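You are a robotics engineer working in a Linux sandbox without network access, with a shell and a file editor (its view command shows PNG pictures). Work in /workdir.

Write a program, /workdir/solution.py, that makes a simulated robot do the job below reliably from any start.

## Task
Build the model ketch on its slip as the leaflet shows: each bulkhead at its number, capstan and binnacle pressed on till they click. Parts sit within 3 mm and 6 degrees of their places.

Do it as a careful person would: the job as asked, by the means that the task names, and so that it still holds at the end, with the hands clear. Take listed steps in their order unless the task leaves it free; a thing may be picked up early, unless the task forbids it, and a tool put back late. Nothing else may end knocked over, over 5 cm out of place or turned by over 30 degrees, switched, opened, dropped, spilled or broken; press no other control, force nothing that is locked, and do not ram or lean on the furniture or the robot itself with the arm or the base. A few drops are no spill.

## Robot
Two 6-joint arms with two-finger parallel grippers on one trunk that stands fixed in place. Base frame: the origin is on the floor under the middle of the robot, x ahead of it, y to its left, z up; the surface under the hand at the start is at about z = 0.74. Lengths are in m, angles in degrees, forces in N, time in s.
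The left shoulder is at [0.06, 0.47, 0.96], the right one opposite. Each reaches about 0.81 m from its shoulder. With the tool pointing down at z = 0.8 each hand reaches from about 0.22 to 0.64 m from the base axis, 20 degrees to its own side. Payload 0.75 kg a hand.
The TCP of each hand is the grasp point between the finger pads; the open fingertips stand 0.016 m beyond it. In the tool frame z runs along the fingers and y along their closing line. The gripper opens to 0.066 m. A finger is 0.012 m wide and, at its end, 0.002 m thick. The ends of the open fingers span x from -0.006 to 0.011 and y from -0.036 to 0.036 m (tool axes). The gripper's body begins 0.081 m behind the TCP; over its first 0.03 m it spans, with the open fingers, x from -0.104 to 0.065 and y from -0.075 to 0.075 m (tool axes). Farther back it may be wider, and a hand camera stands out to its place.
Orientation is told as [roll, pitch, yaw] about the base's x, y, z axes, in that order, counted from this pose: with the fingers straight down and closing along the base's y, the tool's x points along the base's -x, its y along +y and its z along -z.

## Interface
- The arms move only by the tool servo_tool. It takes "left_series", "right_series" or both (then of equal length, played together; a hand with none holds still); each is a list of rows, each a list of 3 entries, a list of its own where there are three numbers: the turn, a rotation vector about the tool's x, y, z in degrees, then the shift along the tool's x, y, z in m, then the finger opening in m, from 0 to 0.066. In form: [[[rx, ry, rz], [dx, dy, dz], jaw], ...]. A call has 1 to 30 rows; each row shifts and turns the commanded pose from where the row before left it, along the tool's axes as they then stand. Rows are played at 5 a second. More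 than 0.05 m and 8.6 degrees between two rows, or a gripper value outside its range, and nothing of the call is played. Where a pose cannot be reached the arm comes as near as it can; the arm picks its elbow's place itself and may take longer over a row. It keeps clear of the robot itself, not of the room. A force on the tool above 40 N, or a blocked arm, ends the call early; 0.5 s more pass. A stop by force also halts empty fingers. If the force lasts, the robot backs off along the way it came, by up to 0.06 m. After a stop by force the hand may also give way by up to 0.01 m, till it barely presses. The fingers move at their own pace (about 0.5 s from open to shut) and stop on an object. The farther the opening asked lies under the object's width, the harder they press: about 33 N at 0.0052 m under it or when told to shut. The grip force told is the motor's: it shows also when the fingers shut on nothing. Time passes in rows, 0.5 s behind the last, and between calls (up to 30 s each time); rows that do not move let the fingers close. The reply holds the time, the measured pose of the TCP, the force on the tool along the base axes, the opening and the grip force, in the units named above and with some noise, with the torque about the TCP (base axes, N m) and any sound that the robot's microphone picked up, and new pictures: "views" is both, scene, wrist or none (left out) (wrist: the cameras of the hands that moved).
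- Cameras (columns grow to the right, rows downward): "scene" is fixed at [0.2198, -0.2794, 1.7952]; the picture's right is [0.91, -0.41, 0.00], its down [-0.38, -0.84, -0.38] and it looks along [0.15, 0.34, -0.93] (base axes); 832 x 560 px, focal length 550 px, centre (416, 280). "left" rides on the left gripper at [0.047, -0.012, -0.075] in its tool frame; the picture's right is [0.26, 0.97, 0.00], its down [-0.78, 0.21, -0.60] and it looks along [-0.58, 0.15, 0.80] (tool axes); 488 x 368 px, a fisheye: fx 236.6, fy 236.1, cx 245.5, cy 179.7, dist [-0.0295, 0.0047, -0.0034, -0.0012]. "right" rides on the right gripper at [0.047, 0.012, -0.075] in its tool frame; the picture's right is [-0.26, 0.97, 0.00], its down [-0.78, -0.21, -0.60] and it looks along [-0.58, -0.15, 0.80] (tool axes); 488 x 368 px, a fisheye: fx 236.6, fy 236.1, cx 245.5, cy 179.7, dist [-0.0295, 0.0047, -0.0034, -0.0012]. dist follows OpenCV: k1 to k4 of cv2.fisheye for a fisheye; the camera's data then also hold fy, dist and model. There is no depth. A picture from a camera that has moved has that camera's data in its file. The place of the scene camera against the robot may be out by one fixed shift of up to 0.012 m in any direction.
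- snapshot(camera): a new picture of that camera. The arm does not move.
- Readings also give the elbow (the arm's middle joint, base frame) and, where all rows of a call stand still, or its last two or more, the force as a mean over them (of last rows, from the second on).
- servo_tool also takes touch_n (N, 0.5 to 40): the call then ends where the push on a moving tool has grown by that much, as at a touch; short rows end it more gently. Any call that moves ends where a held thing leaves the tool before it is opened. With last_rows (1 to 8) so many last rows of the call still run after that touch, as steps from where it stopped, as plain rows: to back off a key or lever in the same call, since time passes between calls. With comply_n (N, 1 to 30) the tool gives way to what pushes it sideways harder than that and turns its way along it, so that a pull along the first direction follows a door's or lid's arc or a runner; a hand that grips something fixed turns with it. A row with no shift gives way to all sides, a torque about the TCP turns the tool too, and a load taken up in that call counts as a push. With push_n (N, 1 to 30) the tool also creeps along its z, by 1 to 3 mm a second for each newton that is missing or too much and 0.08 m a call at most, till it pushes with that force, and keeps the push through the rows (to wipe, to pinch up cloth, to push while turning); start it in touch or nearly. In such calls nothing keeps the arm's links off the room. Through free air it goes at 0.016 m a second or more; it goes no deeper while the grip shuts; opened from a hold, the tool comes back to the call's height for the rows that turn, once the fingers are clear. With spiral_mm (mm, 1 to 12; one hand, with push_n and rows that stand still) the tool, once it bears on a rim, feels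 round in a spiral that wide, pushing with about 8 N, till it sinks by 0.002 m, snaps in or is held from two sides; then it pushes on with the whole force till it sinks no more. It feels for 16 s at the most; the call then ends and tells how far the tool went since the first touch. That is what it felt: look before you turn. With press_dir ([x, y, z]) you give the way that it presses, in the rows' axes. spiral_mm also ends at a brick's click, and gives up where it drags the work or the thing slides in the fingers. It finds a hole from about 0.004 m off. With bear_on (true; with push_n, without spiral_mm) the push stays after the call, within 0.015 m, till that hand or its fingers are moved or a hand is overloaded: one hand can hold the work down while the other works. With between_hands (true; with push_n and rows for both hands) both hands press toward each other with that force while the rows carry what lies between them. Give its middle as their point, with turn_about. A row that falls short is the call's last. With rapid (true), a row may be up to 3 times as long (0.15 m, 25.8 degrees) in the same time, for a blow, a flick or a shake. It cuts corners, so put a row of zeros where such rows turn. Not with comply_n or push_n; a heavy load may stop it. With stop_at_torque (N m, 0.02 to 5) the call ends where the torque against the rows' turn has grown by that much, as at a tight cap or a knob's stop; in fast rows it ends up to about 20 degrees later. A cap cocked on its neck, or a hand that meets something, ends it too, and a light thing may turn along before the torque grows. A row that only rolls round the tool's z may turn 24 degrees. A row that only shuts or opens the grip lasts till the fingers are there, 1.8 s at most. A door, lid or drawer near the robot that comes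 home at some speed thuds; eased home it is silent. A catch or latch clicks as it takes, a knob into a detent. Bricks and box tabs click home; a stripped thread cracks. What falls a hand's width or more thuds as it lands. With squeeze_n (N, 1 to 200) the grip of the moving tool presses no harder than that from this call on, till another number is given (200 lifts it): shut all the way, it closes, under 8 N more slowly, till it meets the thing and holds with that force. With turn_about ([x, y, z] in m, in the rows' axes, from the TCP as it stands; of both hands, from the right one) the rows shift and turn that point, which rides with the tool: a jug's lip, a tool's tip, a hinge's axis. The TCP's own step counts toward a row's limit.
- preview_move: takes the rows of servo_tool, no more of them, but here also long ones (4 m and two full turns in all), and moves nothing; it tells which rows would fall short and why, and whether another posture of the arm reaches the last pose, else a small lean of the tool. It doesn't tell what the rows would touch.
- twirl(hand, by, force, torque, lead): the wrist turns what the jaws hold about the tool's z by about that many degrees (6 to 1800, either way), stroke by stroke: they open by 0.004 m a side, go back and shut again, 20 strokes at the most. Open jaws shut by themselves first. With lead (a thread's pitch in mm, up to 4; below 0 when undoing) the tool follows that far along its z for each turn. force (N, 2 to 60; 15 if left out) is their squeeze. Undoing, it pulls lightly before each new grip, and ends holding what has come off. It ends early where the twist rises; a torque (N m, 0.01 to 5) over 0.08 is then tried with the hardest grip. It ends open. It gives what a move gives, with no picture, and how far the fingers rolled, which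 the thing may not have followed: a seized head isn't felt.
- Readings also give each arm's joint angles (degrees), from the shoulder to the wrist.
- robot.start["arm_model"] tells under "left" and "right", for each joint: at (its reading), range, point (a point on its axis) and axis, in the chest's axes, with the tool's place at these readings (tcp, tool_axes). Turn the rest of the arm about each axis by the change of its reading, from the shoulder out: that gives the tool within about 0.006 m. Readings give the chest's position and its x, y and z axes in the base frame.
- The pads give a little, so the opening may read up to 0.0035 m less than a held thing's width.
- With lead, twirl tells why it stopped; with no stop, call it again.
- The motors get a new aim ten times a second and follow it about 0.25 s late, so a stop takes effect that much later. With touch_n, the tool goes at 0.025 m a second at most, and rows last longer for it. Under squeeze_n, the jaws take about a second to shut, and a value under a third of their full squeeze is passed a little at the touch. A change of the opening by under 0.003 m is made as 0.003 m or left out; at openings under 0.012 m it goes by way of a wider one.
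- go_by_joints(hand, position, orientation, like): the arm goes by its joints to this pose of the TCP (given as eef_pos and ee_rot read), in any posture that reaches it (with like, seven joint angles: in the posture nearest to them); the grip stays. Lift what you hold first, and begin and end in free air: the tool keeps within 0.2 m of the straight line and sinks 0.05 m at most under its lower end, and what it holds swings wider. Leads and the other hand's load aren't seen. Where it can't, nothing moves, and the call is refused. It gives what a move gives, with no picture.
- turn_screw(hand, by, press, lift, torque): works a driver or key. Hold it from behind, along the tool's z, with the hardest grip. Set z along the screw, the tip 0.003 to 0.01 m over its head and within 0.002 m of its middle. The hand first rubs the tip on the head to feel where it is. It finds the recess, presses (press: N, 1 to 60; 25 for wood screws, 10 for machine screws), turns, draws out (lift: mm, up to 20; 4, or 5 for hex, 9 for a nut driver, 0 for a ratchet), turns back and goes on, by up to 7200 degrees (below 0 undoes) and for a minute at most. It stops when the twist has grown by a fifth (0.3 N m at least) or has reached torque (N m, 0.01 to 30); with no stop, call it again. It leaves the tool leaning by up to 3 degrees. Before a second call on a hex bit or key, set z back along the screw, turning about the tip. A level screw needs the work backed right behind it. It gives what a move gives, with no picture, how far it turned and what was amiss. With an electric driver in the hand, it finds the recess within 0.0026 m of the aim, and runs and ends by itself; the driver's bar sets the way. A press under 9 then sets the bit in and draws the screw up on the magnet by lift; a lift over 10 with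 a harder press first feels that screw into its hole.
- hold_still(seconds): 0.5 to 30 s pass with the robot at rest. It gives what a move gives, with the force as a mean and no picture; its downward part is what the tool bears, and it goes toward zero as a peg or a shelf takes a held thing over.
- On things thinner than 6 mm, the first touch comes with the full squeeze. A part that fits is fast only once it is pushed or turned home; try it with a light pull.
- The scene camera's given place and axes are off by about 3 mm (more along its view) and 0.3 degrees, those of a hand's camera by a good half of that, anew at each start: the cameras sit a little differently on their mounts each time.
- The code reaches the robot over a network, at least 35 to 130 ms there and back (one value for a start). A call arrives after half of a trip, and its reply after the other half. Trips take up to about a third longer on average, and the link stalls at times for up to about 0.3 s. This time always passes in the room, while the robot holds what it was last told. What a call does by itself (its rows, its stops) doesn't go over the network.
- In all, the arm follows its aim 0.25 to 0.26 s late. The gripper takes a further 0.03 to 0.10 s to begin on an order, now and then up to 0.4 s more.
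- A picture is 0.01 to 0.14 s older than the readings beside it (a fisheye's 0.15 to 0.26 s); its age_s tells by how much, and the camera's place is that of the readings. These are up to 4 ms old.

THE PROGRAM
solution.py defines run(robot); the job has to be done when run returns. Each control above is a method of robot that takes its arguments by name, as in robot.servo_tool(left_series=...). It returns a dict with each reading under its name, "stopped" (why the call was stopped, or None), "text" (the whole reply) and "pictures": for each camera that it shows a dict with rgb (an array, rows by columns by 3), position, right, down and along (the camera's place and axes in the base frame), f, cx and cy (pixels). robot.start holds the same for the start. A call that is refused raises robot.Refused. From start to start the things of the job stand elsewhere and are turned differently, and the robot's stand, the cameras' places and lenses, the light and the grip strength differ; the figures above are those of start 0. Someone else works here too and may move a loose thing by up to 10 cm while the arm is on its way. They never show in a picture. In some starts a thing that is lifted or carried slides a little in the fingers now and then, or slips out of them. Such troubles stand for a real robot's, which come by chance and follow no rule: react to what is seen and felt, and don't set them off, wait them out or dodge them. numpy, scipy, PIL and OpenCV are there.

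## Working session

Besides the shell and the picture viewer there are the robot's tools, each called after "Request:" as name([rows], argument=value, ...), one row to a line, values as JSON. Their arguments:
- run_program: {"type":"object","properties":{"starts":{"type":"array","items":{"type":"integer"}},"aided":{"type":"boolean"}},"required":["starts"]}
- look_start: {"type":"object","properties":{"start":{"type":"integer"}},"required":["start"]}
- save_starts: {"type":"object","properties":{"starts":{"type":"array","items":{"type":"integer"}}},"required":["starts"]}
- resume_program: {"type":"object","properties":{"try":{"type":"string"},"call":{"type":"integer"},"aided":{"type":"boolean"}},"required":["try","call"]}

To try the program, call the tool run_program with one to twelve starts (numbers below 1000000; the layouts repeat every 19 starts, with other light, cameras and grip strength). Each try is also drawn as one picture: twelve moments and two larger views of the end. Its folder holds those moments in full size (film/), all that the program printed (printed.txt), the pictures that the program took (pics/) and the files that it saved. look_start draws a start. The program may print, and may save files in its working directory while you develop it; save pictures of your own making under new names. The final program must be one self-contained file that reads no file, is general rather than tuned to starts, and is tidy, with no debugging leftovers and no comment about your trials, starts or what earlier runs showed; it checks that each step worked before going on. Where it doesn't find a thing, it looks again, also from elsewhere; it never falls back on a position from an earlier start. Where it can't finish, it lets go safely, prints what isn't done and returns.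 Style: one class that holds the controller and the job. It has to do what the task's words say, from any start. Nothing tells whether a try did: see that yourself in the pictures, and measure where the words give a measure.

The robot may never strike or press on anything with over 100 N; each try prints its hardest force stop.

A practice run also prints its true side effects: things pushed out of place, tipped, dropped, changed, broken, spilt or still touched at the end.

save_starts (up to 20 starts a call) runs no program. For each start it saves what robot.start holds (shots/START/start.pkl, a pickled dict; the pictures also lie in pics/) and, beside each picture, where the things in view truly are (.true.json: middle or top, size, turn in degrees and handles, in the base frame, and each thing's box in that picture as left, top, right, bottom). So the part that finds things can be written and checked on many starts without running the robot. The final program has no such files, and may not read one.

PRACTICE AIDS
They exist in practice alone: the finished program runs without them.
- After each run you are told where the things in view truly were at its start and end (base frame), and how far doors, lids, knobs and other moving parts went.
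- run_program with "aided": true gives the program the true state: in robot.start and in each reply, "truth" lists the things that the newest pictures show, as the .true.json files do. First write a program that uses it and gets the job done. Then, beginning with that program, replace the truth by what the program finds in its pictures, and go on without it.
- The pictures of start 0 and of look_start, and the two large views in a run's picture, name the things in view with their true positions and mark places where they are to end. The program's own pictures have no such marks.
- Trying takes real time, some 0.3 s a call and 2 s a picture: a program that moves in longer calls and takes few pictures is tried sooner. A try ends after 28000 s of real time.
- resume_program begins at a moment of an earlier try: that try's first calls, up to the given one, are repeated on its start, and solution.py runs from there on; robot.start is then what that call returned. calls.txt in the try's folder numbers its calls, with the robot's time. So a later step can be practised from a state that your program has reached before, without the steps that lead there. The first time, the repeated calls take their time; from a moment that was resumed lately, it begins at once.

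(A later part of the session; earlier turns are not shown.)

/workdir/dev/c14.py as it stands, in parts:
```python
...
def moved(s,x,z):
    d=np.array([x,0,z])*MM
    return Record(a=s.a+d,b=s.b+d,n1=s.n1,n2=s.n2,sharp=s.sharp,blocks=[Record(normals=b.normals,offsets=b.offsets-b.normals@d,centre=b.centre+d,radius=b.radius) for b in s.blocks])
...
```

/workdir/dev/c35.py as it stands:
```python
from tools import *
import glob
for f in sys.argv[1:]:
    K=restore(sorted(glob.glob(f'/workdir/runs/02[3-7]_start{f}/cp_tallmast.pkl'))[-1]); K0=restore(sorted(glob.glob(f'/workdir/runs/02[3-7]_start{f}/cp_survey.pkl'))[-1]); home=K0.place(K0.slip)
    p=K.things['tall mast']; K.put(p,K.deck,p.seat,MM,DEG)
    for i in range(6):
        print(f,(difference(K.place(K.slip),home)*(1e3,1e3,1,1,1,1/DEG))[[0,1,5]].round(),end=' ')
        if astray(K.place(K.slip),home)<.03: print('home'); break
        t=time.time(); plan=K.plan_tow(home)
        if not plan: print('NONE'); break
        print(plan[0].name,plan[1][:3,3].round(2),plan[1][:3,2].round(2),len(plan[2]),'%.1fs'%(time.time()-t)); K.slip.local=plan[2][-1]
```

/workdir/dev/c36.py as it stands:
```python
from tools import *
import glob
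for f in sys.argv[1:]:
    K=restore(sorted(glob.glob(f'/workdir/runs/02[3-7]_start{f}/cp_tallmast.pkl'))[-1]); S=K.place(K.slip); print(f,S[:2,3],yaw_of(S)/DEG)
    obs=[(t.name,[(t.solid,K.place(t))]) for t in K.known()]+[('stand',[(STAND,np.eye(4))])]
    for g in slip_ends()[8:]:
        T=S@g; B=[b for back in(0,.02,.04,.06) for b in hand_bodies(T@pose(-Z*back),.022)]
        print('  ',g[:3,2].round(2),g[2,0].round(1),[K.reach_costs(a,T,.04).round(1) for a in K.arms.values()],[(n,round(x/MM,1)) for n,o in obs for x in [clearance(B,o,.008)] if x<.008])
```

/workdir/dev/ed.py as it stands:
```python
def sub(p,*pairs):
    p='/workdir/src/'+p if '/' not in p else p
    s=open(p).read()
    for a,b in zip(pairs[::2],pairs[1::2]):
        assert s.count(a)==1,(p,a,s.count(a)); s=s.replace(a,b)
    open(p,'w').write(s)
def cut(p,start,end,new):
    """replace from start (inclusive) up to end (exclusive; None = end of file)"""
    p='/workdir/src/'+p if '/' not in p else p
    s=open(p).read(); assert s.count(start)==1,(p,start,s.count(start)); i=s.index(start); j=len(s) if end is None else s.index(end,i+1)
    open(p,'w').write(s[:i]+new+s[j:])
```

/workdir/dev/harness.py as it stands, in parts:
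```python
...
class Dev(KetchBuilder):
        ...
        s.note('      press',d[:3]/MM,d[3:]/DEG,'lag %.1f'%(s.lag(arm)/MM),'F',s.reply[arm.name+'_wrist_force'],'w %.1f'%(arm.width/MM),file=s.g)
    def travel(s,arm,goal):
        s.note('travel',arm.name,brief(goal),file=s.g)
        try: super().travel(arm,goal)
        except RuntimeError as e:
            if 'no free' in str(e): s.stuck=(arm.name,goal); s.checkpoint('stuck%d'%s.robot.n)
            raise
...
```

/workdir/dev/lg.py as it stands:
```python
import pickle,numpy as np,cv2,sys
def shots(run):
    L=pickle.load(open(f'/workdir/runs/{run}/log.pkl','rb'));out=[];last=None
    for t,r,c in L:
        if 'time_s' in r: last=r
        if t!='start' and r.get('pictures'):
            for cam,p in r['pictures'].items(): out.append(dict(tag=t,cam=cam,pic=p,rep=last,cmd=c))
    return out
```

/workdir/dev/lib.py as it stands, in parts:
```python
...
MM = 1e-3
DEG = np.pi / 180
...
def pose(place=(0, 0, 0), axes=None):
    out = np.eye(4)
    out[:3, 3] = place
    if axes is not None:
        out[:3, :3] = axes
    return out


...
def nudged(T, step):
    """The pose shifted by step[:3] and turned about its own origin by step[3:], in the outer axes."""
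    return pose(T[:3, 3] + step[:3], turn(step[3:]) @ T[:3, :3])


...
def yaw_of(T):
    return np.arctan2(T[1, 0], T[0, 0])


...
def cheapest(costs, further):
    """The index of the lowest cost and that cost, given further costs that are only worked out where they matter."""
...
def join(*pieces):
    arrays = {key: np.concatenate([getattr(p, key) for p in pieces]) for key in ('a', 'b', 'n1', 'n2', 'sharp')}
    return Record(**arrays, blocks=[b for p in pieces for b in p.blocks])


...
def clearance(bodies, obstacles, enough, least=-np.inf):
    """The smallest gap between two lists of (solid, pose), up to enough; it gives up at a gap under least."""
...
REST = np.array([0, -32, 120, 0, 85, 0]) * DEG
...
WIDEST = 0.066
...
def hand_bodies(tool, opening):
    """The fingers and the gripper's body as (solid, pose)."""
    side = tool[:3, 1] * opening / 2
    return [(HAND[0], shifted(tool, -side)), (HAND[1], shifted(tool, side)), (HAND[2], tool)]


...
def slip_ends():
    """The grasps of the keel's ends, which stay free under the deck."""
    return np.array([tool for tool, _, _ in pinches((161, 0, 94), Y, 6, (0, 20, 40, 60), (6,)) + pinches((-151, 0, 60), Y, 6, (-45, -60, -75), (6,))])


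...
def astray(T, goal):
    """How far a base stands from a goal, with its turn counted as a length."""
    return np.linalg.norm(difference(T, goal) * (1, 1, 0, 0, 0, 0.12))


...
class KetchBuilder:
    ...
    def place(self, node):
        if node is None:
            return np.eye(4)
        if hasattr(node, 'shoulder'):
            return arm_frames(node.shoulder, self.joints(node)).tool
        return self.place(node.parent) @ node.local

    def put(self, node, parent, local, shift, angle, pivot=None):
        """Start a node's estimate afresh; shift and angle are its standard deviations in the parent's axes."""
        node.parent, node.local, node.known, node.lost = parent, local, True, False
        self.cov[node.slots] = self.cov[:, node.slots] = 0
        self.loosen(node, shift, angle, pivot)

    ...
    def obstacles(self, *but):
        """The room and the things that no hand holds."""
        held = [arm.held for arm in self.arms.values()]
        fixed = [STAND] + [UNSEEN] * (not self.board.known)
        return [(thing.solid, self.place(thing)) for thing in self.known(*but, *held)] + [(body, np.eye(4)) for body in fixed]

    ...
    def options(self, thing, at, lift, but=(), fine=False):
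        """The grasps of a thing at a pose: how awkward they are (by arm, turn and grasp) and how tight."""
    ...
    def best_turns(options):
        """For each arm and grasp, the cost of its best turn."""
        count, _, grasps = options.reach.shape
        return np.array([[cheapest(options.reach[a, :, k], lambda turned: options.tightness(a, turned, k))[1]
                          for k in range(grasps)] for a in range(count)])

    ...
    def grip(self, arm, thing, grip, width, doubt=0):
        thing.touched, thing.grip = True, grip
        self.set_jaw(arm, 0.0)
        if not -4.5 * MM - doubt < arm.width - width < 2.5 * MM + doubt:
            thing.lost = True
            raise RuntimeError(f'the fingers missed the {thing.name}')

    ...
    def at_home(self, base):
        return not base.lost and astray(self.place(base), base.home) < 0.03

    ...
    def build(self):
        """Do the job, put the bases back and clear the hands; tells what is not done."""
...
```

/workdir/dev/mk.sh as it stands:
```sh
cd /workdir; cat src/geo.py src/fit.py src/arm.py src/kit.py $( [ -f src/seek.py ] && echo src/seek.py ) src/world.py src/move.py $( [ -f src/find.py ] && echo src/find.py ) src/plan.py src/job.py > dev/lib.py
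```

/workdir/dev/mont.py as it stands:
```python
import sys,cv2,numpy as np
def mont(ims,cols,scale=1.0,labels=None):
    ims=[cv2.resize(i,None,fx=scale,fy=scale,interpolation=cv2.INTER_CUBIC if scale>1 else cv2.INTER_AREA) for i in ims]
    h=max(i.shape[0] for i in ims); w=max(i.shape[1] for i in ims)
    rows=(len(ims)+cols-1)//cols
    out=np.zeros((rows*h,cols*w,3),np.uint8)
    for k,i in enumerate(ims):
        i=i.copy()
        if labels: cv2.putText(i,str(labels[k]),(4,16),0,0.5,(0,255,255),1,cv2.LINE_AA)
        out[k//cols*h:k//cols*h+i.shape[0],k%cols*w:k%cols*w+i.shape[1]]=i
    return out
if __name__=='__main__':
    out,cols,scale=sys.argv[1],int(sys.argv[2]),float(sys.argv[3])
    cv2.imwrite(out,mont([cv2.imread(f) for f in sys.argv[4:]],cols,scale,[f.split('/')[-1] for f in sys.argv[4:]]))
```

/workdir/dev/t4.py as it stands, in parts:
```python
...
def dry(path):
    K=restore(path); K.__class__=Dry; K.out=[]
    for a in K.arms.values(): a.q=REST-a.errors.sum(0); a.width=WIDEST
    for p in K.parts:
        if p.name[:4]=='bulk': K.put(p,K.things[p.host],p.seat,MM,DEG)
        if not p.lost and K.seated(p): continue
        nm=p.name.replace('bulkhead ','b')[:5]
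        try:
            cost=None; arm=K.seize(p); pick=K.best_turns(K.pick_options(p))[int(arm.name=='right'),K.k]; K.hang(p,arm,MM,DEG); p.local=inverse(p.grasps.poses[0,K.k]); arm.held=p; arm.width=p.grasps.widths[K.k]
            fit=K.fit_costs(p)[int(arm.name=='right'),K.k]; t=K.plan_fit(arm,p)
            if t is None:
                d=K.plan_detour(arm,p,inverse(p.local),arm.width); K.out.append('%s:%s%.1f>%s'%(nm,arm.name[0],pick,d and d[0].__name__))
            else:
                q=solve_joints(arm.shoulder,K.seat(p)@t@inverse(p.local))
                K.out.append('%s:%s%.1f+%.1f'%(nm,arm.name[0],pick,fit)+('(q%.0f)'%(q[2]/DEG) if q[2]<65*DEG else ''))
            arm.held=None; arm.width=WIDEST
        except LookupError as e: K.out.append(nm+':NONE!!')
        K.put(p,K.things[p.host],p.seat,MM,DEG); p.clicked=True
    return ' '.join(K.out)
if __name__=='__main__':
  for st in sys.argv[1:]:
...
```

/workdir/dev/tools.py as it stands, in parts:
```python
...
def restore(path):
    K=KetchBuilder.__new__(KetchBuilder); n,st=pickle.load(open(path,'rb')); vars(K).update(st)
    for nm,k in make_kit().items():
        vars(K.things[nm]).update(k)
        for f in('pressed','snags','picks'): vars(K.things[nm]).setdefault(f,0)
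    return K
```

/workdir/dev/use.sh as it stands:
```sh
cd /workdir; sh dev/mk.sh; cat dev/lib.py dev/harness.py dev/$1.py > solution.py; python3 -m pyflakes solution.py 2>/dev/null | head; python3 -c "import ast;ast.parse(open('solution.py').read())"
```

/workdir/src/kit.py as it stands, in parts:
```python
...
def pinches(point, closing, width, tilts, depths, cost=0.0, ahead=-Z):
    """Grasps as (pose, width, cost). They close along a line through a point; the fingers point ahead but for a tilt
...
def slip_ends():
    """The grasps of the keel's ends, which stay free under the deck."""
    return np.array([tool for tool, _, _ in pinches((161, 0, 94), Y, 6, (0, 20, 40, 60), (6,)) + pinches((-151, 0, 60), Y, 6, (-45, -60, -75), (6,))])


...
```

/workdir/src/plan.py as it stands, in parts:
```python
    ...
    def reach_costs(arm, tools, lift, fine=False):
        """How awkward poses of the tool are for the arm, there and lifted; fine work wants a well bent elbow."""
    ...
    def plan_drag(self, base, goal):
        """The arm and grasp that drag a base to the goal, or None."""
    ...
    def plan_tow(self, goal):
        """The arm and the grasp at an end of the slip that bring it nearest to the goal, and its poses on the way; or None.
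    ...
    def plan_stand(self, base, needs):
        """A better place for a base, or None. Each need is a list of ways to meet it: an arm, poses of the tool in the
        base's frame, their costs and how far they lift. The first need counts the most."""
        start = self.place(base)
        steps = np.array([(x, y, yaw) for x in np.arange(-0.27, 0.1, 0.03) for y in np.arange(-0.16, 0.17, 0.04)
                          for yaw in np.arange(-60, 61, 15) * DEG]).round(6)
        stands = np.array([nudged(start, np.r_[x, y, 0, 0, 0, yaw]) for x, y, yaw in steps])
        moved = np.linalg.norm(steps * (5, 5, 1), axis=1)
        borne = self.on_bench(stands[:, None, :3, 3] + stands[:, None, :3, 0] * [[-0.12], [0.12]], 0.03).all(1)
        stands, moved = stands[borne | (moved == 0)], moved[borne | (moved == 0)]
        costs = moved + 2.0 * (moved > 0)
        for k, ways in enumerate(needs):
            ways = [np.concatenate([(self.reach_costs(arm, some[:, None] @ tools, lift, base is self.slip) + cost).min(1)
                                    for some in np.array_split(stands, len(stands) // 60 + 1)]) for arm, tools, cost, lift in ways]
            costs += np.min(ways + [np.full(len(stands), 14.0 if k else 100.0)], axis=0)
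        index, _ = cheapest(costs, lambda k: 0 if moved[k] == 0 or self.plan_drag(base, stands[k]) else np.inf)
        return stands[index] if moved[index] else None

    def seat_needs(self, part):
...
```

```bash
cd /workdir/dev; cat > p1.py <<'E'
from ed import *
sub('kit.py','''    return np.array([tool for tool, _, _ in pinches((161, 0, 94), Y, 6, (0, 20, 40, 60), (6,)) + pinches((-151, 0, 60), Y, 6, (-45, -60, -75), (6,))])
''','''    grasps = pinches((161, 0, 94), Y, 6, (0, 20, 40, 60), (6,)) + pinches((-152, 0, 46), Y, 6, (-42, -50, -60), (5,))
    return np.array([tool for tool, _, _ in grasps])
''')
E
PYTHONPATH=. python3 p1.py; (cd ..; sh dev/mk.sh); python3 c35.py 2 4 10 6 17;python3 c36.py 4 6
```

```text
2 [-179.  -43.  -15.] right [-0.16  0.    0.05] [ 0.67  0.   -0.74] 6 0.2s
2 [-110.   14.   13.] right [-0.16  0.    0.05] [ 0.67  0.   -0.74] 3 0.1s
2 [-71. -10.  21.] left [0.16 0.   0.1 ] [-0.34  0.   -0.94] 4 0.1s
2 [-12. -14.   2.] home
4 [-235.    3.   16.] right [0.16 0.   0.1 ] [ 0.  0. -1.] 5 0.2s
4 [-161.   -1.   39.] right [0.16 0.   0.1 ] [ 0.  0. -1.] 1 0.1s
4 [-151.  -12.   39.] NONE
10 [-178.  -38.   -0.] left [-0.16  0.    0.05] [ 0.67  0.   -0.74] 7 0.1s
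10 [-84.   5. -33.] right [0.16 0.   0.1 ] [-0.34  0.   -0.94] 5 0.1s
10 [-12. -12.  -5.] home
6 [-173.    3.   14.] right [0.16 0.   0.1 ] [ 0.  0. -1.] 4 0.2s
6 [-114.   -3.   33.] right [0.16 0.   0.1 ] [ 0.  0. -1.] 1 0.2s
6 [-105.  -15.   33.] right [0.16 0.   0.1 ] [ 0.  0. -1.] 1 0.1s
6 [-91. -21.  36.] NONE
17 [-174.   -1.    1.] left [-0.16  0.    0.05] [ 0.67  0.   -0.74] 7 0.1s
17 [-72. -16. -37.] left [-0.16  0.    0.05] [ 0.67  0.   -0.74] 3 0.1s
17 [-50.  23. -37.] right [0.16 0.   0.1 ] [-0.34  0.   -0.94] 5 0.1s
17 [20. -0. -9.] home
4 [0.323 0.034] -72.81817118995538
   [ 0.67  0.   -0.74] -0.7 [np.float64(1.5), np.float64(inf)] [('slip', np.float64(7.7)), ('deck', np.float64(3.5)), ('stand', np.float64(-4.4))]
   [ 0.67  0.   -0.74] 0.7 [np.float64(1.5), np.float64(inf)] [('deck', np.float64(7.9)), ('stand', np.float64(-7.7))]
   [ 0.77  0.   -0.64] -0.8 [np.float64(inf), np.float64(inf)] [('slip', np.float64(7.0)), ('deck', np.float64(7.3)), ('stand', np.float64(-8.9))]
   [ 0.77  0.   -0.64] 0.8 [np.float64(2.2), np.float64(inf)] [('stand', np.float64(-13.5))]
   [ 0.87  0.   -0.5 ] -0.9 [np.float64(inf), np.float64(inf)] [('slip', np.float64(7.3)), ('stand', np.float64(-17.1))]
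   [ 0.87  0.   -0.5 ] 0.9 [np.float64(inf), np.float64(inf)] [('bench', np.float64(2.9)), ('stand', np.float64(-21.3))]
6 [0.326 0.032] -72.22431329715229
   [ 0.67  0.   -0.74] -0.7 [np.float64(1.6), np.float64(inf)] [('slip', np.float64(7.7)), ('deck', np.float64(3.7)), ('stand', np.float64(-3.6))]
   [ 0.67  0.   -0.74] 0.7 [np.float64(1.6), np.float64(inf)] [('stand', np.float64(-6.8))]
   [ 0.77  0.   -0.64] -0.8 [np.float64(inf), np.float64(inf)] [('slip', np.float64(7.0)), ('deck', np.float64(7.2)), ('stand', np.float64(-8.2))]
   [ 0.77  0.   -0.64] 0.8 [np.float64(2.3), np.float64(inf)] [('stand', np.float64(-12.7))]
   [ 0.87  0.   -0.5 ] -0.9 [np.float64(inf), np.float64(inf)] [('slip', np.float64(7.3)), ('stand', np.float64(-16.3))]
   [ 0.87  0.   -0.5 ] 0.9 [np.float64(inf), np.float64(inf)] [('bench', np.float64(3.7)), ('stand', np.float64(-21.0))]
```

```bash
cd /workdir/dev; cat > p1.py <<'E'
from ed import *
sub('plan.py','''        index, _ = cheapest(costs, lambda k: 0 if moved[k] == 0 or self.plan_drag(base, stands[k]) else np.inf)
        return stands[index] if moved[index] else None
''','''        index, _ = cheapest(costs, lambda k: np.inf if moved[k] and not self.plan_drag(base, stands[k])
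                            else 8 * (base is self.slip and not self.towable(stands[k])))
        return stands[index] if moved[index] else None

    def towable(self, stand):
        """Whether the slip could be towed home from a stand."""
        others = self.obstacles(self.slip, *self.parts)
        return astray(stand, self.slip.home) < 0.03 or any(
            np.isfinite([self.reach_costs(arm, tool, 0.04) for arm in self.arms.values()]).any()
            and clearance(hand_bodies(tool, WIDEST) + hand_bodies(tool @ pose(-Z * 0.06), WIDEST), others, 0.02) >= 0.02
            for tool in (stand @ grip for grip in slip_ends() if grip[0, 3] < 0))
''')
sub('/workdir/dev/tools.py','''    return K''','''    for b in(K.slip,K.rack): vars(b).setdefault('home',K.place(b))
    return K''')
sub('/workdir/dev/t4.py',"""    return ' '.join(K.out)
""","""    for i in range(7):
        if K.at_home(K.slip): break
        plan=K.plan_tow(K.slip.home); K.out.append('tow%s'%(plan and 'bs'[int(plan[1][0,3]<0)]))
        if not plan: K.out.append('%.0f!!'%(astray(K.place(K.slip),K.slip.home)/MM)); break
        K.slip.local=plan[2][-1]
    return ' '.join(K.out)
""")
E
PYTHONPATH=. python3 p1.py; (cd ..; sh dev/mk.sh); cat par.sh; timeout 570 sh par.sh t4.py $(seq 0 18) | sort -n | cut -c1-220
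```

```text
# usage: par.sh script a b c ... : runs halves in parallel
s=$1; shift; n=$#; h=$(( (n+1)/2 )); A=""; B=""; i=0
for x in "$@"; do i=$((i+1)); if [ $i -le $h ]; then A="$A $x"; else B="$B $x"; fi; done
export OMP_NUM_THREADS=1 OPENBLAS_NUM_THREADS=1
python3 $s $A > /tmp/a.txt 2>&1 & python3 $s $B > /tmp/b.txt 2>&1; wait; cat /tmp/a.txt /tmp/b.txt
0 [slip -24,0,0] deck:r0.6+2.2(q55) capst:r0.1+0.3 binna:r0.2+2.9(q53) cabin:r0.7+1.4(q58) SKEW[33. -4. 30.] dingh:rinf>None short:r0.4+1.9(q62) tall :r0.3+1.0 tows towb tows towb 49s
1 [slip -18,0,15] deck:r0.5+1.1 capst:r0.1+0.3 binna:r0.8>hand_over cabin:r0.1+0.7 dingh:r0.4+0.8 short:r0.4+1.3(q64) tall :r0.3+0.7 tows towb 59s
2 [slip -18,-4,-15] deck:r0.6+1.0 capst:r0.5+1.7 SKEW[ 3. -2.  9.] binna:rinf>hand_over cabin:r0.1+0.5 dingh:r1.6+0.8 short:r0.3+0.8 tall :r0.3+1.2 tows tows towb 50s
3 [slip -21,0,0] deck:r0.4+1.0 capst:r0.2+0.2 binna:r0.9>hand_over cabin:r0.1+0.7 dingh:r0.1+0.7 short:r0.3+1.1 tall :r0.3+0.8 tows towb 63s
4 [slip -24,0,0] deck:r0.3+1.0 capst:r0.1+0.3 binna:r2.9>hand_over cabin:r0.4+1.7(q58) dingh:r0.2+0.7 short:r0.4+1.1 tall :r0.3+0.8 tows towb 49s
5 deck:r0.7>None capst:r0.4+3.0 binna:r0.6>hand_over cabin:r0.1>put_down dingh:r0.2>None short:r0.5>hand_over tall :r0.4+4.4(q45) 63s
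6 [slip -18,0,0] deck:r0.3+0.9 capst:r0.1+0.2 binna:r0.4>hand_over cabin:r1.3+0.6 dingh:r0.3+0.4 short:r0.3+1.0 tall :r0.3+0.8 tows towb 45s
7 [slip -12,0,0] deck:r0.7+1.1 capst:r0.3+0.2 binna:r0.5>hand_over cabin:r0.2+0.8 dingh:r0.2+0.9 short:r0.3+1.5(q59) tall :r0.2+0.8 tows tows towb 48s
8 [slip -15,0,-15] deck:r1.5+1.2 capst:r1.9+1.1 binna:r0.6>hand_over cabin:r0.2+1.5(q60) dingh:r0.2+0.9 short:r0.4+1.8(q56) tall :r0.3+0.9 tows towb tows 45s
9 [slip -21,0,0] deck:r0.5+1.3(q64) capst:r0.1+0.3 binna:r3.9+2.0(q63) cabin:r0.2+0.8 dingh:r0.5+0.9 short:r0.4+1.2 tall :r0.2+0.8 tows towb 45s
10 [slip -18,-4,0] deck:r0.6+1.1 capst:r0.1+0.3 binna:r0.2>hand_over cabin:r0.1+0.8 dingh:r0.8+0.8 short:r0.4+1.4(q60) tall :r0.4+0.8 tows towb 45s
11 [slip -21,0,0] deck:r0.3+1.2(q61) capst:r0.6+1.2 binna:r0.4>hand_over cabin:r0.5+0.8 dingh:r0.8+0.8 short:r0.3+1.2 tall :r0.3+0.8 tows towb 50s
12 [slip -18,0,15] deck:r0.3+1.0 capst:r0.2+0.2 binna:r0.5>hand_over cabin:r0.2+0.9 dingh:r0.2+0.7 short:r0.3+1.0 tall :r0.3+0.8 tows towb 47s
13 [slip -18,0,-15] deck:r1.0+3.5(q46) capst:r0.3+0.4 binna:r0.7>hand_over cabin:r0.8+1.5(q58) dingh:r0.3+1.1 short:r0.4+2.4(q63) tall :r0.3+1.1 tows towb tows towb 42s
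14 [slip -15,0,-15] deck:r0.5+1.1 capst:r1.1+0.9 binna:r1.7+1.8(q62) cabin:r0.3+0.8 dingh:r0.2+0.8 short:r0.4+1.3(q63) tall :r0.3+0.7 tows towb 43s
15 [slip -15,0,0] deck:r0.8+1.3 capst:r0.1+0.2 binna:r1.0>hand_over cabin:r0.5+0.9 dingh:r0.9+1.2 short:r0.4+1.4(q61) tall :r0.2+0.8 tows towb tows 49s
16 [slip -18,0,15] deck:r0.7+1.8(q60) capst:r0.2+1.0 binna:r0.2>hand_over cabin:r0.2+1.5(q56) dingh:r2.7+1.0 short:r0.5+1.8(q57) tall :r0.3+0.9 tows towb 46s
17 [slip -15,0,0] deck:r0.5+1.1 capst:r0.1+0.2 binna:r3.7+1.6 cabin:r0.1+0.7 dingh:r0.2+0.7 short:r0.3+1.2 tall :r0.3+0.8 tows towb 39s
18 [slip -9,0,30] deck:r0.6+1.0 capst:r0.1+0.3 binna:r0.8>hand_over cabin:r0.2+2.6(q52) dingh:r0.2+0.8 short:r0.3+1.4(q58) tall :r0.2+0.8 tows 46s
```

```bash
cd /workdir/dev; cat > c37.py <<'E'
from tools import *
import glob
K=restore(sorted(glob.glob(f'/workdir/runs/02[345]_start{sys.argv[1]}/cp_survey.pkl'))[-1])
for a in K.arms.values(): a.q=REST-a.errors.sum(0); a.width=WIDEST
S=K.place(K.slip); print('slip',S[:2,3],yaw_of(S)/DEG,'rack',K.place(K.rack)[:2,3],yaw_of(K.place(K.rack))/DEG,'board',K.place(K.board)[:2,3],'bench',K.place(K.bench)[:2,3])
for withb in (0,1):
    if withb:
        for p in K.parts[:7]: K.put(p,K.slip,p.seat,MM,DEG)
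    o=K.options(K.slip,S,.05); c=K.best_turns(o); print('handles',[(a,K.slip.grasps.poses[0,k,0,3].round(2),K.slip.grasps.poses[0,k,0,2].round(2),c[a,k].round(1)) for a,k in zip(*np.nonzero(np.isfinite(c)))][:6])
    for dx in np.arange(-.3,0,.06):
        print('%.2f'%dx,[('%d%d'%(bool(K.plan_drag(K.slip,G)),K.towable(G))) for dy in(-.04,0) for yaw in(-15,0,15) for G in [nudged(S,np.r_[dx,dy,0,0,0,yaw*DEG])]])
E
python3 c37.py 5 | sed 's/np.float64//g; s/np.int64//g'
```

```text
slip [0.61  0.095] -90.80215389743712 rack [0.555 0.43 ] 7.262881173431554 board [ 0.553 -0.233] bench [0.736 0.093]
handles [((0), (-0.08), (0.57), (1.3)), ((0), (-0.08), (0.57), (1.2)), ((0), (-0.08), (0.57), (1.3)), ((0), (-0.08), (0.57), (1.2)), ((0), (-0.08), (0.71), (1.2)), ((0), (-0.08), (0.71), (1.2))]
-0.30 ['01', '01', '00', '11', '11', '10']
-0.24 ['01', '01', '01', '11', '11', '11']
-0.18 ['01', '01', '01', '11', '11', '11']
-0.12 ['01', '01', '01', '11', '11', '11']
-0.06 ['01', '01', '01', '11', '11', '11']
handles []
-0.30 ['01', '01', '00', '01', '01', '00']
-0.24 ['01', '01', '01', '01', '01', '01']
-0.18 ['01', '01', '01', '01', '01', '01']
-0.12 ['01', '01', '01', '01', '01', '01']
-0.06 ['01', '01', '01', '01', '01', '01']
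```

```bash
cd /workdir; sh dev/use.sh m5
```

```text
(no output)
```

Request:
run_program(starts=[2,4,5,10,13,18], aided=true)

```text
start 2: the program ran to its end; ended at 12 s after 5 calls; force stops 0; side effects: none; picture: runs/029_start2/film.png
truly, at the start (base frame, m): keel building slip middle [0.475, 0.065, 0.791], turned 102.0 degrees; bulkhead middle [0.41, 0.365, 0.773], turned -2.0 degrees; bulkhead middle [0.542, 0.36, 0.773], turned -2.0 degrees; bulkhead middle [0.322, 0.369, 0.773], turned -2.0 degrees; bulkhead middle [0.586, 0.358, 0.773], turned -2.0 degrees; bulkhead middle [0.454, 0.364, 0.773], turned -2.0 degrees; bulkhead middle [0.366, 0.367, 0.773], turned -2.0 degrees; bulkhead middle [0.498, 0.362, 0.773], turned -2.0 degrees; ship deck middle [0.453, -0.242, 0.76], turned 0.0 degrees; ship cabin middle [0.385, -0.372, 0.761], turned -160.0 degrees; dinghy middle [0.31, -0.41, 0.753], turned -167.0 degrees; short mast middle [0.54, -0.358, 0.816], turned -90.0 degrees; tall mast middle [0.59, -0.358, 0.841], turned -90.0 degrees; capstan middle [0.452, -0.433, 0.751], turned -5.0 degrees; binnacle middle [0.516, -0.413, 0.749], turned -15.0 degrees; ship fittings board middle [0.455, -0.29, 0.755], turned -90.0 degrees
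truly, at the end (base frame, m): keel building slip middle [0.475, 0.065, 0.791], turned 102.0 degrees; bulkhead middle [0.41, 0.365, 0.773], turned -2.0 degrees; bulkhead middle [0.542, 0.36, 0.773], turned -2.0 degrees; bulkhead middle [0.322, 0.369, 0.773], turned -2.0 degrees; bulkhead middle [0.586, 0.358, 0.773], turned -2.0 degrees; bulkhead middle [0.454, 0.364, 0.773], turned -2.0 degrees; bulkhead middle [0.366, 0.367, 0.773], turned -2.0 degrees; bulkhead middle [0.498, 0.362, 0.773], turned -2.0 degrees; ship deck middle [0.453, -0.242, 0.76], turned 0.0 degrees; ship cabin middle [0.385, -0.372, 0.761], turned -160.0 degrees; dinghy middle [0.31, -0.41, 0.753], turned -167.0 degrees; short mast middle [0.54, -0.358, 0.816], turned -90.0 degrees; tall mast middle [0.59, -0.358, 0.841], turned -90.0 degrees; capstan middle [0.452, -0.433, 0.751], turned -5.0 degrees; binnacle middle [0.516, -0.413, 0.749], turned -15.0 degrees; bulkhead board middle [0.454, 0.364, 0.75], turned -92.0 degrees

start 4: the program ran to its end; ended at 10 s after 5 calls; force stops 0; side effects: none; picture: runs/029_start4/film.png
truly, at the start (base frame, m): keel building slip middle [0.561, 0.032, 0.791], turned -88.0 degrees; bulkhead middle [0.416, 0.413, 0.773], turned -4.0 degrees; bulkhead middle [0.548, 0.404, 0.773], turned -4.0 degrees; bulkhead middle [0.328, 0.419, 0.773], turned -4.0 degrees; bulkhead middle [0.591, 0.401, 0.773], turned -4.0 degrees; bulkhead middle [0.46, 0.41, 0.773], turned -4.0 degrees; bulkhead middle [0.372, 0.416, 0.773], turned -4.0 degrees; bulkhead middle [0.504, 0.407, 0.773], turned -4.0 degrees; ship deck middle [0.453, -0.242, 0.76], turned 0.0 degrees; ship cabin middle [0.274, -0.334, 0.758], turned 80.0 degrees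; dinghy middle [0.387, -0.356, 0.756], turned -90.0 degrees; short mast middle [0.54, -0.358, 0.816], turned -90.0 degrees; tall mast middle [0.59, -0.358, 0.841], turned -90.0 degrees; capstan middle [0.479, -0.372, 0.761], turned -132.0 degrees; binnacle middle [0.578, -0.414, 0.749], turned 141.0 degrees; ship fittings board middle [0.455, -0.29, 0.755], turned -90.0 degrees
truly, at the end (base frame, m): keel building slip middle [0.561, 0.032, 0.791], turned -88.0 degrees; bulkhead middle [0.416, 0.413, 0.773], turned -4.0 degrees; bulkhead middle [0.548, 0.404, 0.773], turned -4.0 degrees; bulkhead middle [0.328, 0.419, 0.773], turned -4.0 degrees; bulkhead middle [0.591, 0.401, 0.773], turned -4.0 degrees; bulkhead middle [0.46, 0.41, 0.773], turned -4.0 degrees; bulkhead middle [0.372, 0.416, 0.773], turned -4.0 degrees; bulkhead middle [0.504, 0.407, 0.773], turned -4.0 degrees; ship deck middle [0.453, -0.242, 0.76], turned 0.0 degrees; ship cabin middle [0.274, -0.334, 0.758], turned 80.0 degrees; dinghy middle [0.387, -0.356, 0.756], turned -90.0 degrees; short mast middle [0.54, -0.358, 0.816], turned -90.0 degrees; tall mast middle [0.59, -0.358, 0.841], turned -90.0 degrees; capstan middle [0.479, -0.372, 0.761], turned -132.0 degrees; binnacle middle [0.578, -0.414, 0.749], turned 141.0 degrees; bulkhead board middle [0.46, 0.41, 0.75], turned -94.0 degrees

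start 5: the program ran to its end; ended at 10 s after 5 calls; force stops 0; side effects: none; picture: runs/029_start5/film.png
truly, at the start (base frame, m): keel building slip middle [0.614, 0.097, 0.791], turned -91.0 degrees; bulkhead middle [0.517, 0.43, 0.773], turned 7.0 degrees; bulkhead middle [0.648, 0.447, 0.773], turned 7.0 degrees; bulkhead middle [0.429, 0.418, 0.773], turned 7.0 degrees; bulkhead middle [0.691, 0.452, 0.773], turned 7.0 degrees; bulkhead middle [0.56, 0.435, 0.773], turned 7.0 degrees; bulkhead middle [0.473, 0.424, 0.773], turned 7.0 degrees; bulkhead middle [0.604, 0.441, 0.773], turned 7.0 degrees; ship deck middle [0.556, -0.186, 0.76], turned -1.0 degrees; ship cabin middle [0.377, -0.309, 0.758], turned 157.0 degrees; dinghy middle [0.487, -0.298, 0.756], turned -91.0 degrees; short mast middle [0.64, -0.304, 0.816], turned -91.0 degrees; tall mast middle [0.69, -0.305, 0.841], turned -91.0 degrees; capstan middle [0.557, -0.369, 0.751], turned 1.0 degrees; binnacle middle [0.608, -0.351, 0.753], turned -79.0 degrees; ship fittings board middle [0.557, -0.234, 0.755], turned -91.0 degrees
truly, at the end (base frame, m): keel building slip middle [0.614, 0.097, 0.791], turned -91.0 degrees; bulkhead middle [0.517, 0.43, 0.773], turned 7.0 degrees; bulkhead middle [0.648, 0.447, 0.773], turned 7.0 degrees; bulkhead middle [0.429, 0.418, 0.773], turned 7.0 degrees; bulkhead middle [0.691, 0.452, 0.773], turned 7.0 degrees; bulkhead middle [0.56, 0.435, 0.773], turned 7.0 degrees; bulkhead middle [0.473, 0.424, 0.773], turned 7.0 degrees; bulkhead middle [0.604, 0.441, 0.773], turned 7.0 degrees; ship deck middle [0.556, -0.186, 0.76], turned -1.0 degrees; ship cabin middle [0.377, -0.309, 0.758], turned 157.0 degrees; dinghy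 middle [0.487, -0.298, 0.756], turned -91.0 degrees; short mast middle [0.64, -0.304, 0.816], turned -91.0 degrees; tall mast middle [0.69, -0.305, 0.841], turned -91.0 degrees; capstan middle [0.557, -0.369, 0.751], turned 1.0 degrees; binnacle middle [0.608, -0.351, 0.753], turned -79.0 degrees; bulkhead board middle [0.56, 0.435, 0.75], turned -83.0 degrees

start 10: the program ran to its end; ended at 10 s after 5 calls; force stops 0; side effects: none; picture: runs/029_start10/film.png
truly, at the start (base frame, m): keel building slip middle [0.539, 0.085, 0.791], turned -81.0 degrees; bulkhead middle [0.489, 0.427, 0.773], turned 2.0 degrees; bulkhead middle [0.621, 0.432, 0.773], turned 2.0 degrees; bulkhead middle [0.401, 0.423, 0.773], turned 2.0 degrees; bulkhead middle [0.665, 0.434, 0.773], turned 2.0 degrees; bulkhead middle [0.533, 0.429, 0.773], turned 2.0 degrees; bulkhead middle [0.445, 0.425, 0.773], turned 2.0 degrees; bulkhead middle [0.577, 0.43, 0.773], turned 2.0 degrees; ship deck middle [0.505, -0.213, 0.76], turned 4.0 degrees; ship cabin middle [0.367, -0.357, 0.761], turned 77.0 degrees; dinghy middle [0.557, -0.359, 0.756], turned 120.0 degrees; short mast middle [0.6, -0.323, 0.816], turned -86.0 degrees; tall mast middle [0.65, -0.319, 0.841], turned -86.0 degrees; capstan middle [0.451, -0.338, 0.761], turned 138.0 degrees; binnacle middle [0.494, -0.342, 0.757], turned -34.0 degrees; ship fittings board middle [0.511, -0.261, 0.755], turned -86.0 degrees
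truly, at the end (base frame, m): keel building slip middle [0.539, 0.085, 0.791], turned -81.0 degrees; bulkhead middle [0.489, 0.427, 0.773], turned 2.0 degrees; bulkhead middle [0.621, 0.432, 0.773], turned 2.0 degrees; bulkhead middle [0.401, 0.423, 0.773], turned 2.0 degrees; bulkhead middle [0.665, 0.434, 0.773], turned 2.0 degrees; bulkhead middle [0.533, 0.429, 0.773], turned 2.0 degrees; bulkhead middle [0.445, 0.425, 0.773], turned 2.0 degrees; bulkhead middle [0.577, 0.43, 0.773], turned 2.0 degrees; ship deck middle [0.505, -0.213, 0.76], turned 4.0 degrees; ship cabin middle [0.367, -0.357, 0.761], turned 77.0 degrees; dinghy middle [0.557, -0.359, 0.756], turned 120.0 degrees; short mast middle [0.6, -0.323, 0.816], turned -86.0 degrees; tall mast middle [0.65, -0.319, 0.841], turned -86.0 degrees; capstan middle [0.451, -0.338, 0.761], turned 138.0 degrees; binnacle middle [0.494, -0.342, 0.757], turned -34.0 degrees; bulkhead board middle [0.533, 0.429, 0.75], turned -88.0 degrees

start 13: the program ran to its end; ended at 10 s after 5 calls; force stops 0; side effects: none; picture: runs/029_start13/film.png
truly, at the start (base frame, m): keel building slip middle [0.53, 0.114, 0.791], turned -75.0 degrees; bulkhead middle [0.468, 0.423, 0.773], turned 9.0 degrees; bulkhead middle [0.599, 0.443, 0.773], turned 9.0 degrees; bulkhead middle [0.382, 0.409, 0.773], turned 9.0 degrees; bulkhead middle [0.642, 0.45, 0.773], turned 9.0 degrees; bulkhead middle [0.512, 0.43, 0.773], turned 9.0 degrees; bulkhead middle [0.425, 0.416, 0.773], turned 9.0 degrees; bulkhead middle [0.555, 0.436, 0.773], turned 9.0 degrees; ship deck middle [0.479, -0.164, 0.76], turned 1.0 degrees; ship cabin middle [0.339, -0.338, 0.758], turned 85.0 degrees; dinghy middle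 [0.415, -0.279, 0.756], turned -89.0 degrees; short mast middle [0.568, -0.278, 0.816], turned -89.0 degrees; tall mast middle [0.618, -0.277, 0.841], turned -89.0 degrees; capstan middle [0.465, -0.358, 0.753], turned -77.0 degrees; binnacle middle [0.54, -0.325, 0.755], turned -74.0 degrees; ship fittings board middle [0.482, -0.212, 0.755], turned -89.0 degrees
truly, at the end (base frame, m): keel building slip middle [0.53, 0.114, 0.791], turned -75.0 degrees; bulkhead middle [0.468, 0.423, 0.773], turned 9.0 degrees; bulkhead middle [0.599, 0.443, 0.773], turned 9.0 degrees; bulkhead middle [0.382, 0.409, 0.773], turned 9.0 degrees; bulkhead middle [0.642, 0.45, 0.773], turned 9.0 degrees; bulkhead middle [0.512, 0.43, 0.773], turned 9.0 degrees; bulkhead middle [0.425, 0.416, 0.773], turned 9.0 degrees; bulkhead middle [0.555, 0.436, 0.773], turned 9.0 degrees; ship deck middle [0.479, -0.164, 0.76], turned 1.0 degrees; ship cabin middle [0.339, -0.338, 0.758], turned 85.0 degrees; dinghy middle [0.415, -0.279, 0.756], turned -89.0 degrees; short mast middle [0.568, -0.278, 0.816], turned -89.0 degrees; tall mast middle [0.618, -0.277, 0.841], turned -89.0 degrees; capstan middle [0.465, -0.358, 0.753], turned -77.0 degrees; binnacle middle [0.54, -0.325, 0.755], turned -74.0 degrees; bulkhead board middle [0.512, 0.43, 0.75], turned -81.0 degrees

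start 18: the program ran to its end; ended at 10 s after 5 calls; force stops 0; side effects: none; picture: runs/029_start18/film.png
truly, at the start (base frame, m): keel building slip middle [0.422, 0.064, 0.791], turned -113.0 degrees; bulkhead middle [0.377, 0.398, 0.773], turned -4.0 degrees; bulkhead middle [0.509, 0.389, 0.773], turned -4.0 degrees; bulkhead middle [0.289, 0.404, 0.773], turned -4.0 degrees; bulkhead middle [0.553, 0.386, 0.773], turned -4.0 degrees; bulkhead middle [0.421, 0.395, 0.773], turned -4.0 degrees; bulkhead middle [0.333, 0.401, 0.773], turned -4.0 degrees; bulkhead middle [0.465, 0.392, 0.773], turned -4.0 degrees; ship deck middle [0.378, -0.227, 0.76], turned 4.0 degrees; ship cabin middle [0.259, -0.391, 0.761], turned -82.0 degrees; dinghy middle [0.294, -0.328, 0.756], turned -144.0 degrees; short mast middle [0.473, -0.336, 0.816], turned -86.0 degrees; tall mast middle [0.523, -0.333, 0.841], turned -86.0 degrees; capstan middle [0.396, -0.362, 0.761], turned -173.0 degrees; binnacle middle [0.581, -0.333, 0.749], turned -124.0 degrees; ship fittings board middle [0.383, -0.274, 0.755], turned -86.0 degrees
truly, at the end (base frame, m): keel building slip middle [0.422, 0.064, 0.791], turned -113.0 degrees; bulkhead middle [0.377, 0.398, 0.773], turned -4.0 degrees; bulkhead middle [0.509, 0.389, 0.773], turned -4.0 degrees; bulkhead middle [0.289, 0.404, 0.773], turned -4.0 degrees; bulkhead middle [0.553, 0.386, 0.773], turned -4.0 degrees; bulkhead middle [0.421, 0.395, 0.773], turned -4.0 degrees; bulkhead middle [0.333, 0.401, 0.773], turned -4.0 degrees; bulkhead middle [0.465, 0.392, 0.773], turned -4.0 degrees; ship deck middle [0.378, -0.227, 0.76], turned 4.0 degrees; ship cabin middle [0.259, -0.391, 0.761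], turned -82.0 degrees; dinghy middle [0.294, -0.328, 0.756], turned -144.0 degrees; short mast middle [0.473, -0.336, 0.816], turned -86.0 degrees; tall mast middle [0.523, -0.333, 0.841], turned -86.0 degrees; capstan middle [0.396, -0.362, 0.761], turned -173.0 degrees; binnacle middle [0.581, -0.333, 0.749], turned -124.0 degrees; bulkhead board middle [0.421, 0.395, 0.75], turned -94.0 degrees
```

```bash
cd /workdir; tail -12 runs/029_start4/log.txt | cut -c1-200; cat dev/fake.py
```

```text
    super().survey(); s.note('SURVEY sim %.0f'%s.reply['time_s'],[a.errors[0]/DEG for a in s.arms.values()]); s.checkpoint('survey')
    ~~~~~~~~~~~~~~^^
  File "solution.py", line 1628, in survey
    view = self.look(self.middle(base), [base], sights, (0.2, 0.26), [arm])
  File "solution.py", line 2412, in f
    r=getattr(KetchBuilder,name)(s,*a,**k)
  File "solution.py", line 1452, in look
    self.travel(arm, q, WIDEST)
    ~~~~~~~~~~~^^^^^^^^^^^^^^^^
TypeError: Dev.travel() takes 3 positional arguments but 4 were given

[5] calls 5 pictures 1 sim 10 real 18 cpu 9
# a kinematic stand-in for the robot: perfect arms, no pictures; to catch coding errors and test planning
import sys,pickle; sys.path[:0]=['/workdir/dev']
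```

```bash
cd /workdir; sed -i 's/def travel(s,arm,goal):/def travel(s,arm,goal,*a):/; s/try: super().travel(arm,goal)/try: super().travel(arm,goal,*a)/' dev/harness.py; sh dev/use.sh m5; python3 -m pyflakes solution.py; python3 -m pylint --version 2>/dev/null | head -1
```

```text
python3.13: No module named pyflakes
```

Request:
run_program(starts=[2,5,13,18], aided=true)

```text
start 2: the program ran to its end; ended at 1521 s after 865 calls; force stops 0; side effects: none; picture: runs/030_start2/film.png
truly, at the start (base frame, m): keel building slip middle [0.475, 0.065, 0.791], turned 102.0 degrees; bulkhead middle [0.41, 0.365, 0.773], turned -2.0 degrees; bulkhead middle [0.542, 0.36, 0.773], turned -2.0 degrees; bulkhead middle [0.322, 0.369, 0.773], turned -2.0 degrees; bulkhead middle [0.586, 0.358, 0.773], turned -2.0 degrees; bulkhead middle [0.454, 0.364, 0.773], turned -2.0 degrees; bulkhead middle [0.366, 0.367, 0.773], turned -2.0 degrees; bulkhead middle [0.498, 0.362, 0.773], turned -2.0 degrees; ship deck middle [0.453, -0.242, 0.76], turned 0.0 degrees; ship cabin middle [0.385, -0.372, 0.761], turned -160.0 degrees; dinghy middle [0.31, -0.41, 0.753], turned -167.0 degrees; short mast middle [0.54, -0.358, 0.816], turned -90.0 degrees; tall mast middle [0.59, -0.358, 0.841], turned -90.0 degrees; capstan middle [0.452, -0.433, 0.751], turned -5.0 degrees; binnacle middle [0.516, -0.413, 0.749], turned -15.0 degrees; ship fittings board middle [0.455, -0.29, 0.755], turned -90.0 degrees
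truly, at the end (base frame, m): keel building slip middle [0.454, 0.047, 0.791], turned 97.0 degrees; bulkhead middle [0.439, 0.163, 0.801], turned -83.0 degrees; bulkhead middle [0.45, 0.079, 0.801], turned -83.0 degrees; bulkhead middle [0.455, 0.038, 0.801], turned 100.0 degrees; bulkhead middle [0.461, -0.004, 0.801], turned -81.0 degrees; bulkhead middle [0.466, -0.045, 0.801], turned -81.0 degrees; bulkhead middle [0.471, -0.087, 0.801], turned 97.0 degrees; ship deck middle [0.454, 0.045, 0.838], turned 97.0 degrees; ship cabin middle [0.459, 0.011, 0.843], turned 97.0 degrees; dinghy middle [0.452, 0.066, 0.851], turned 97.0 degrees; short mast middle [0.463, -0.024, 0.864], turned 75.0 degrees; tall mast middle [0.447, 0.1, 0.889], turned 75.0 degrees; capstan middle [0.442, 0.142, 0.843], turned -107.0 degrees; binnacle middle [0.469, -0.066, 0.846], turned -65.0 degrees; bulkhead board middle [0.454, 0.363, 0.75], turned -92.0 degrees; ship fittings board middle [0.455, -0.289, 0.755], turned -90.0 degrees

start 5: the program ran to its end; ended at 2090 s after 1046 calls; force stops 0; side effects: none; picture: runs/030_start5/film.png
truly, at the start (base frame, m): keel building slip middle [0.614, 0.097, 0.791], turned -91.0 degrees; bulkhead middle [0.517, 0.43, 0.773], turned 7.0 degrees; bulkhead middle [0.648, 0.447, 0.773], turned 7.0 degrees; bulkhead middle [0.429, 0.418, 0.773], turned 7.0 degrees; bulkhead middle [0.691, 0.452, 0.773], turned 7.0 degrees; bulkhead middle [0.56, 0.435, 0.773], turned 7.0 degrees; bulkhead middle [0.473, 0.424, 0.773], turned 7.0 degrees; bulkhead middle [0.604, 0.441, 0.773], turned 7.0 degrees; ship deck middle [0.556, -0.186, 0.76], turned -1.0 degrees; ship cabin middle [0.377, -0.309, 0.758], turned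 157.0 degrees; dinghy middle [0.487, -0.298, 0.756], turned -91.0 degrees; short mast middle [0.64, -0.304, 0.816], turned -91.0 degrees; tall mast middle [0.69, -0.305, 0.841], turned -91.0 degrees; capstan middle [0.557, -0.369, 0.751], turned 1.0 degrees; binnacle middle [0.608, -0.351, 0.753], turned -79.0 degrees; ship fittings board middle [0.557, -0.234, 0.755], turned -91.0 degrees
truly, at the end (base frame, m): keel building slip middle [0.376, 0.067, 0.791], turned -88.0 degrees; bulkhead middle [0.379, -0.05, 0.801], turned 92.0 degrees; bulkhead middle [0.378, -0.008, 0.801], turned 92.0 degrees; bulkhead middle [0.377, 0.034, 0.801], turned -88.0 degrees; ship deck middle [0.376, 0.069, 0.838], turned -88.0 degrees; ship cabin middle [0.375, 0.104, 0.843], turned 92.0 degrees; dinghy middle [0.377, 0.048, 0.851], turned -88.0 degrees; short mast middle [0.373, 0.139, 0.864], turned -13.0 degrees; tall mast middle [0.377, 0.013, 0.889], turned -44.0 degrees; capstan middle [0.378, -0.029, 0.843], turned 165.0 degrees; binnacle middle [0.373, 0.181, 0.846], turned -153.0 degrees; bulkhead board middle [0.553, 0.432, 0.75], turned -81.0 degrees

start 13: the program ran to its end; ended at 1395 s after 833 calls; force stops 0; side effects: none; picture: runs/030_start13/film.png
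truly, at the start (base frame, m): keel building slip middle [0.53, 0.114, 0.791], turned -75.0 degrees; bulkhead middle [0.468, 0.423, 0.773], turned 9.0 degrees; bulkhead middle [0.599, 0.443, 0.773], turned 9.0 degrees; bulkhead middle [0.382, 0.409, 0.773], turned 9.0 degrees; bulkhead middle [0.642, 0.45, 0.773], turned 9.0 degrees; bulkhead middle [0.512, 0.43, 0.773], turned 9.0 degrees; bulkhead middle [0.425, 0.416, 0.773], turned 9.0 degrees; bulkhead middle [0.555, 0.436, 0.773], turned 9.0 degrees; ship deck middle [0.479, -0.164, 0.76], turned 1.0 degrees; ship cabin middle [0.339, -0.338, 0.758], turned 85.0 degrees; dinghy middle [0.415, -0.279, 0.756], turned -89.0 degrees; short mast middle [0.568, -0.278, 0.816], turned -89.0 degrees; tall mast middle [0.618, -0.277, 0.841], turned -89.0 degrees; capstan middle [0.465, -0.358, 0.753], turned -77.0 degrees; binnacle middle [0.54, -0.325, 0.755], turned -74.0 degrees; ship fittings board middle [0.482, -0.212, 0.755], turned -89.0 degrees
truly, at the end (base frame, m): keel building slip middle [0.521, 0.12, 0.791], turned -86.0 degrees; bulkhead middle [0.53, 0.003, 0.801], turned -86.0 degrees; bulkhead middle [0.527, 0.045, 0.801], turned 96.0 degrees; bulkhead middle [0.524, 0.087, 0.801], turned -84.0 degrees; bulkhead middle [0.521, 0.129, 0.801], turned 96.0 degrees; bulkhead middle [0.518, 0.171, 0.801], turned -86.0 degrees; bulkhead middle [0.512, 0.255, 0.801], turned -86.0 degrees; ship deck middle [0.521, 0.122, 0.838], turned -86.0 degrees; ship cabin middle [0.518, 0.156, 0.843], turned -85.0 degrees; dinghy middle [0.523, 0.101, 0.851], turned -85.0 degrees; short mast middle [0.516, 0.192, 0.864], turned -92.0 degrees; tall mast middle [0.525, 0.066, 0.889], turned 42.0 degrees; capstan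 middle [0.528, 0.024, 0.843], turned 98.0 degrees; binnacle middle [0.513, 0.234, 0.846], turned 171.0 degrees; bulkhead board middle [0.517, 0.43, 0.75], turned -81.0 degrees

start 18: the program ran to its end; ended at 1166 s after 729 calls; force stops 0; side effects: none; picture: runs/030_start18/film.png
truly, at the start (base frame, m): keel building slip middle [0.422, 0.064, 0.791], turned -113.0 degrees; bulkhead middle [0.377, 0.398, 0.773], turned -4.0 degrees; bulkhead middle [0.509, 0.389, 0.773], turned -4.0 degrees; bulkhead middle [0.289, 0.404, 0.773], turned -4.0 degrees; bulkhead middle [0.553, 0.386, 0.773], turned -4.0 degrees; bulkhead middle [0.421, 0.395, 0.773], turned -4.0 degrees; bulkhead middle [0.333, 0.401, 0.773], turned -4.0 degrees; bulkhead middle [0.465, 0.392, 0.773], turned -4.0 degrees; ship deck middle [0.378, -0.227, 0.76], turned 4.0 degrees; ship cabin middle [0.259, -0.391, 0.761], turned -82.0 degrees; dinghy middle [0.294, -0.328, 0.756], turned -144.0 degrees; short mast middle [0.473, -0.336, 0.816], turned -86.0 degrees; tall mast middle [0.523, -0.333, 0.841], turned -86.0 degrees; capstan middle [0.396, -0.362, 0.761], turned -173.0 degrees; binnacle middle [0.581, -0.333, 0.749], turned -124.0 degrees; ship fittings board middle [0.383, -0.274, 0.755], turned -86.0 degrees
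truly, at the end (base frame, m): keel building slip middle [0.415, 0.059, 0.791], turned -112.0 degrees; bulkhead middle [0.371, -0.049, 0.801], turned -112.0 degrees; bulkhead middle [0.387, -0.01, 0.801], turned 70.0 degrees; bulkhead middle [0.465, 0.184, 0.801], turned -112.0 degrees; ship deck middle [0.416, 0.062, 0.838], turned -112.0 degrees; ship cabin middle [0.429, 0.094, 0.843], turned -112.0 degrees; dinghy middle [0.408, 0.042, 0.851], turned 68.0 degrees; short mast middle [0.442, 0.126, 0.864], turned 0.0 degrees; tall mast middle [0.395, 0.009, 0.889], turned -97.0 degrees; capstan middle [0.379, -0.03, 0.843], turned 78.0 degrees; binnacle middle [0.458, 0.165, 0.846], turned -158.0 degrees; bulkhead board middle [0.427, 0.395, 0.75], turned -94.0 degrees; ship fittings board middle [0.384, -0.273, 0.755], turned -86.0 degrees; hut roof middle [0.518, -0.695, 0.772], turned -90.0 degrees
```

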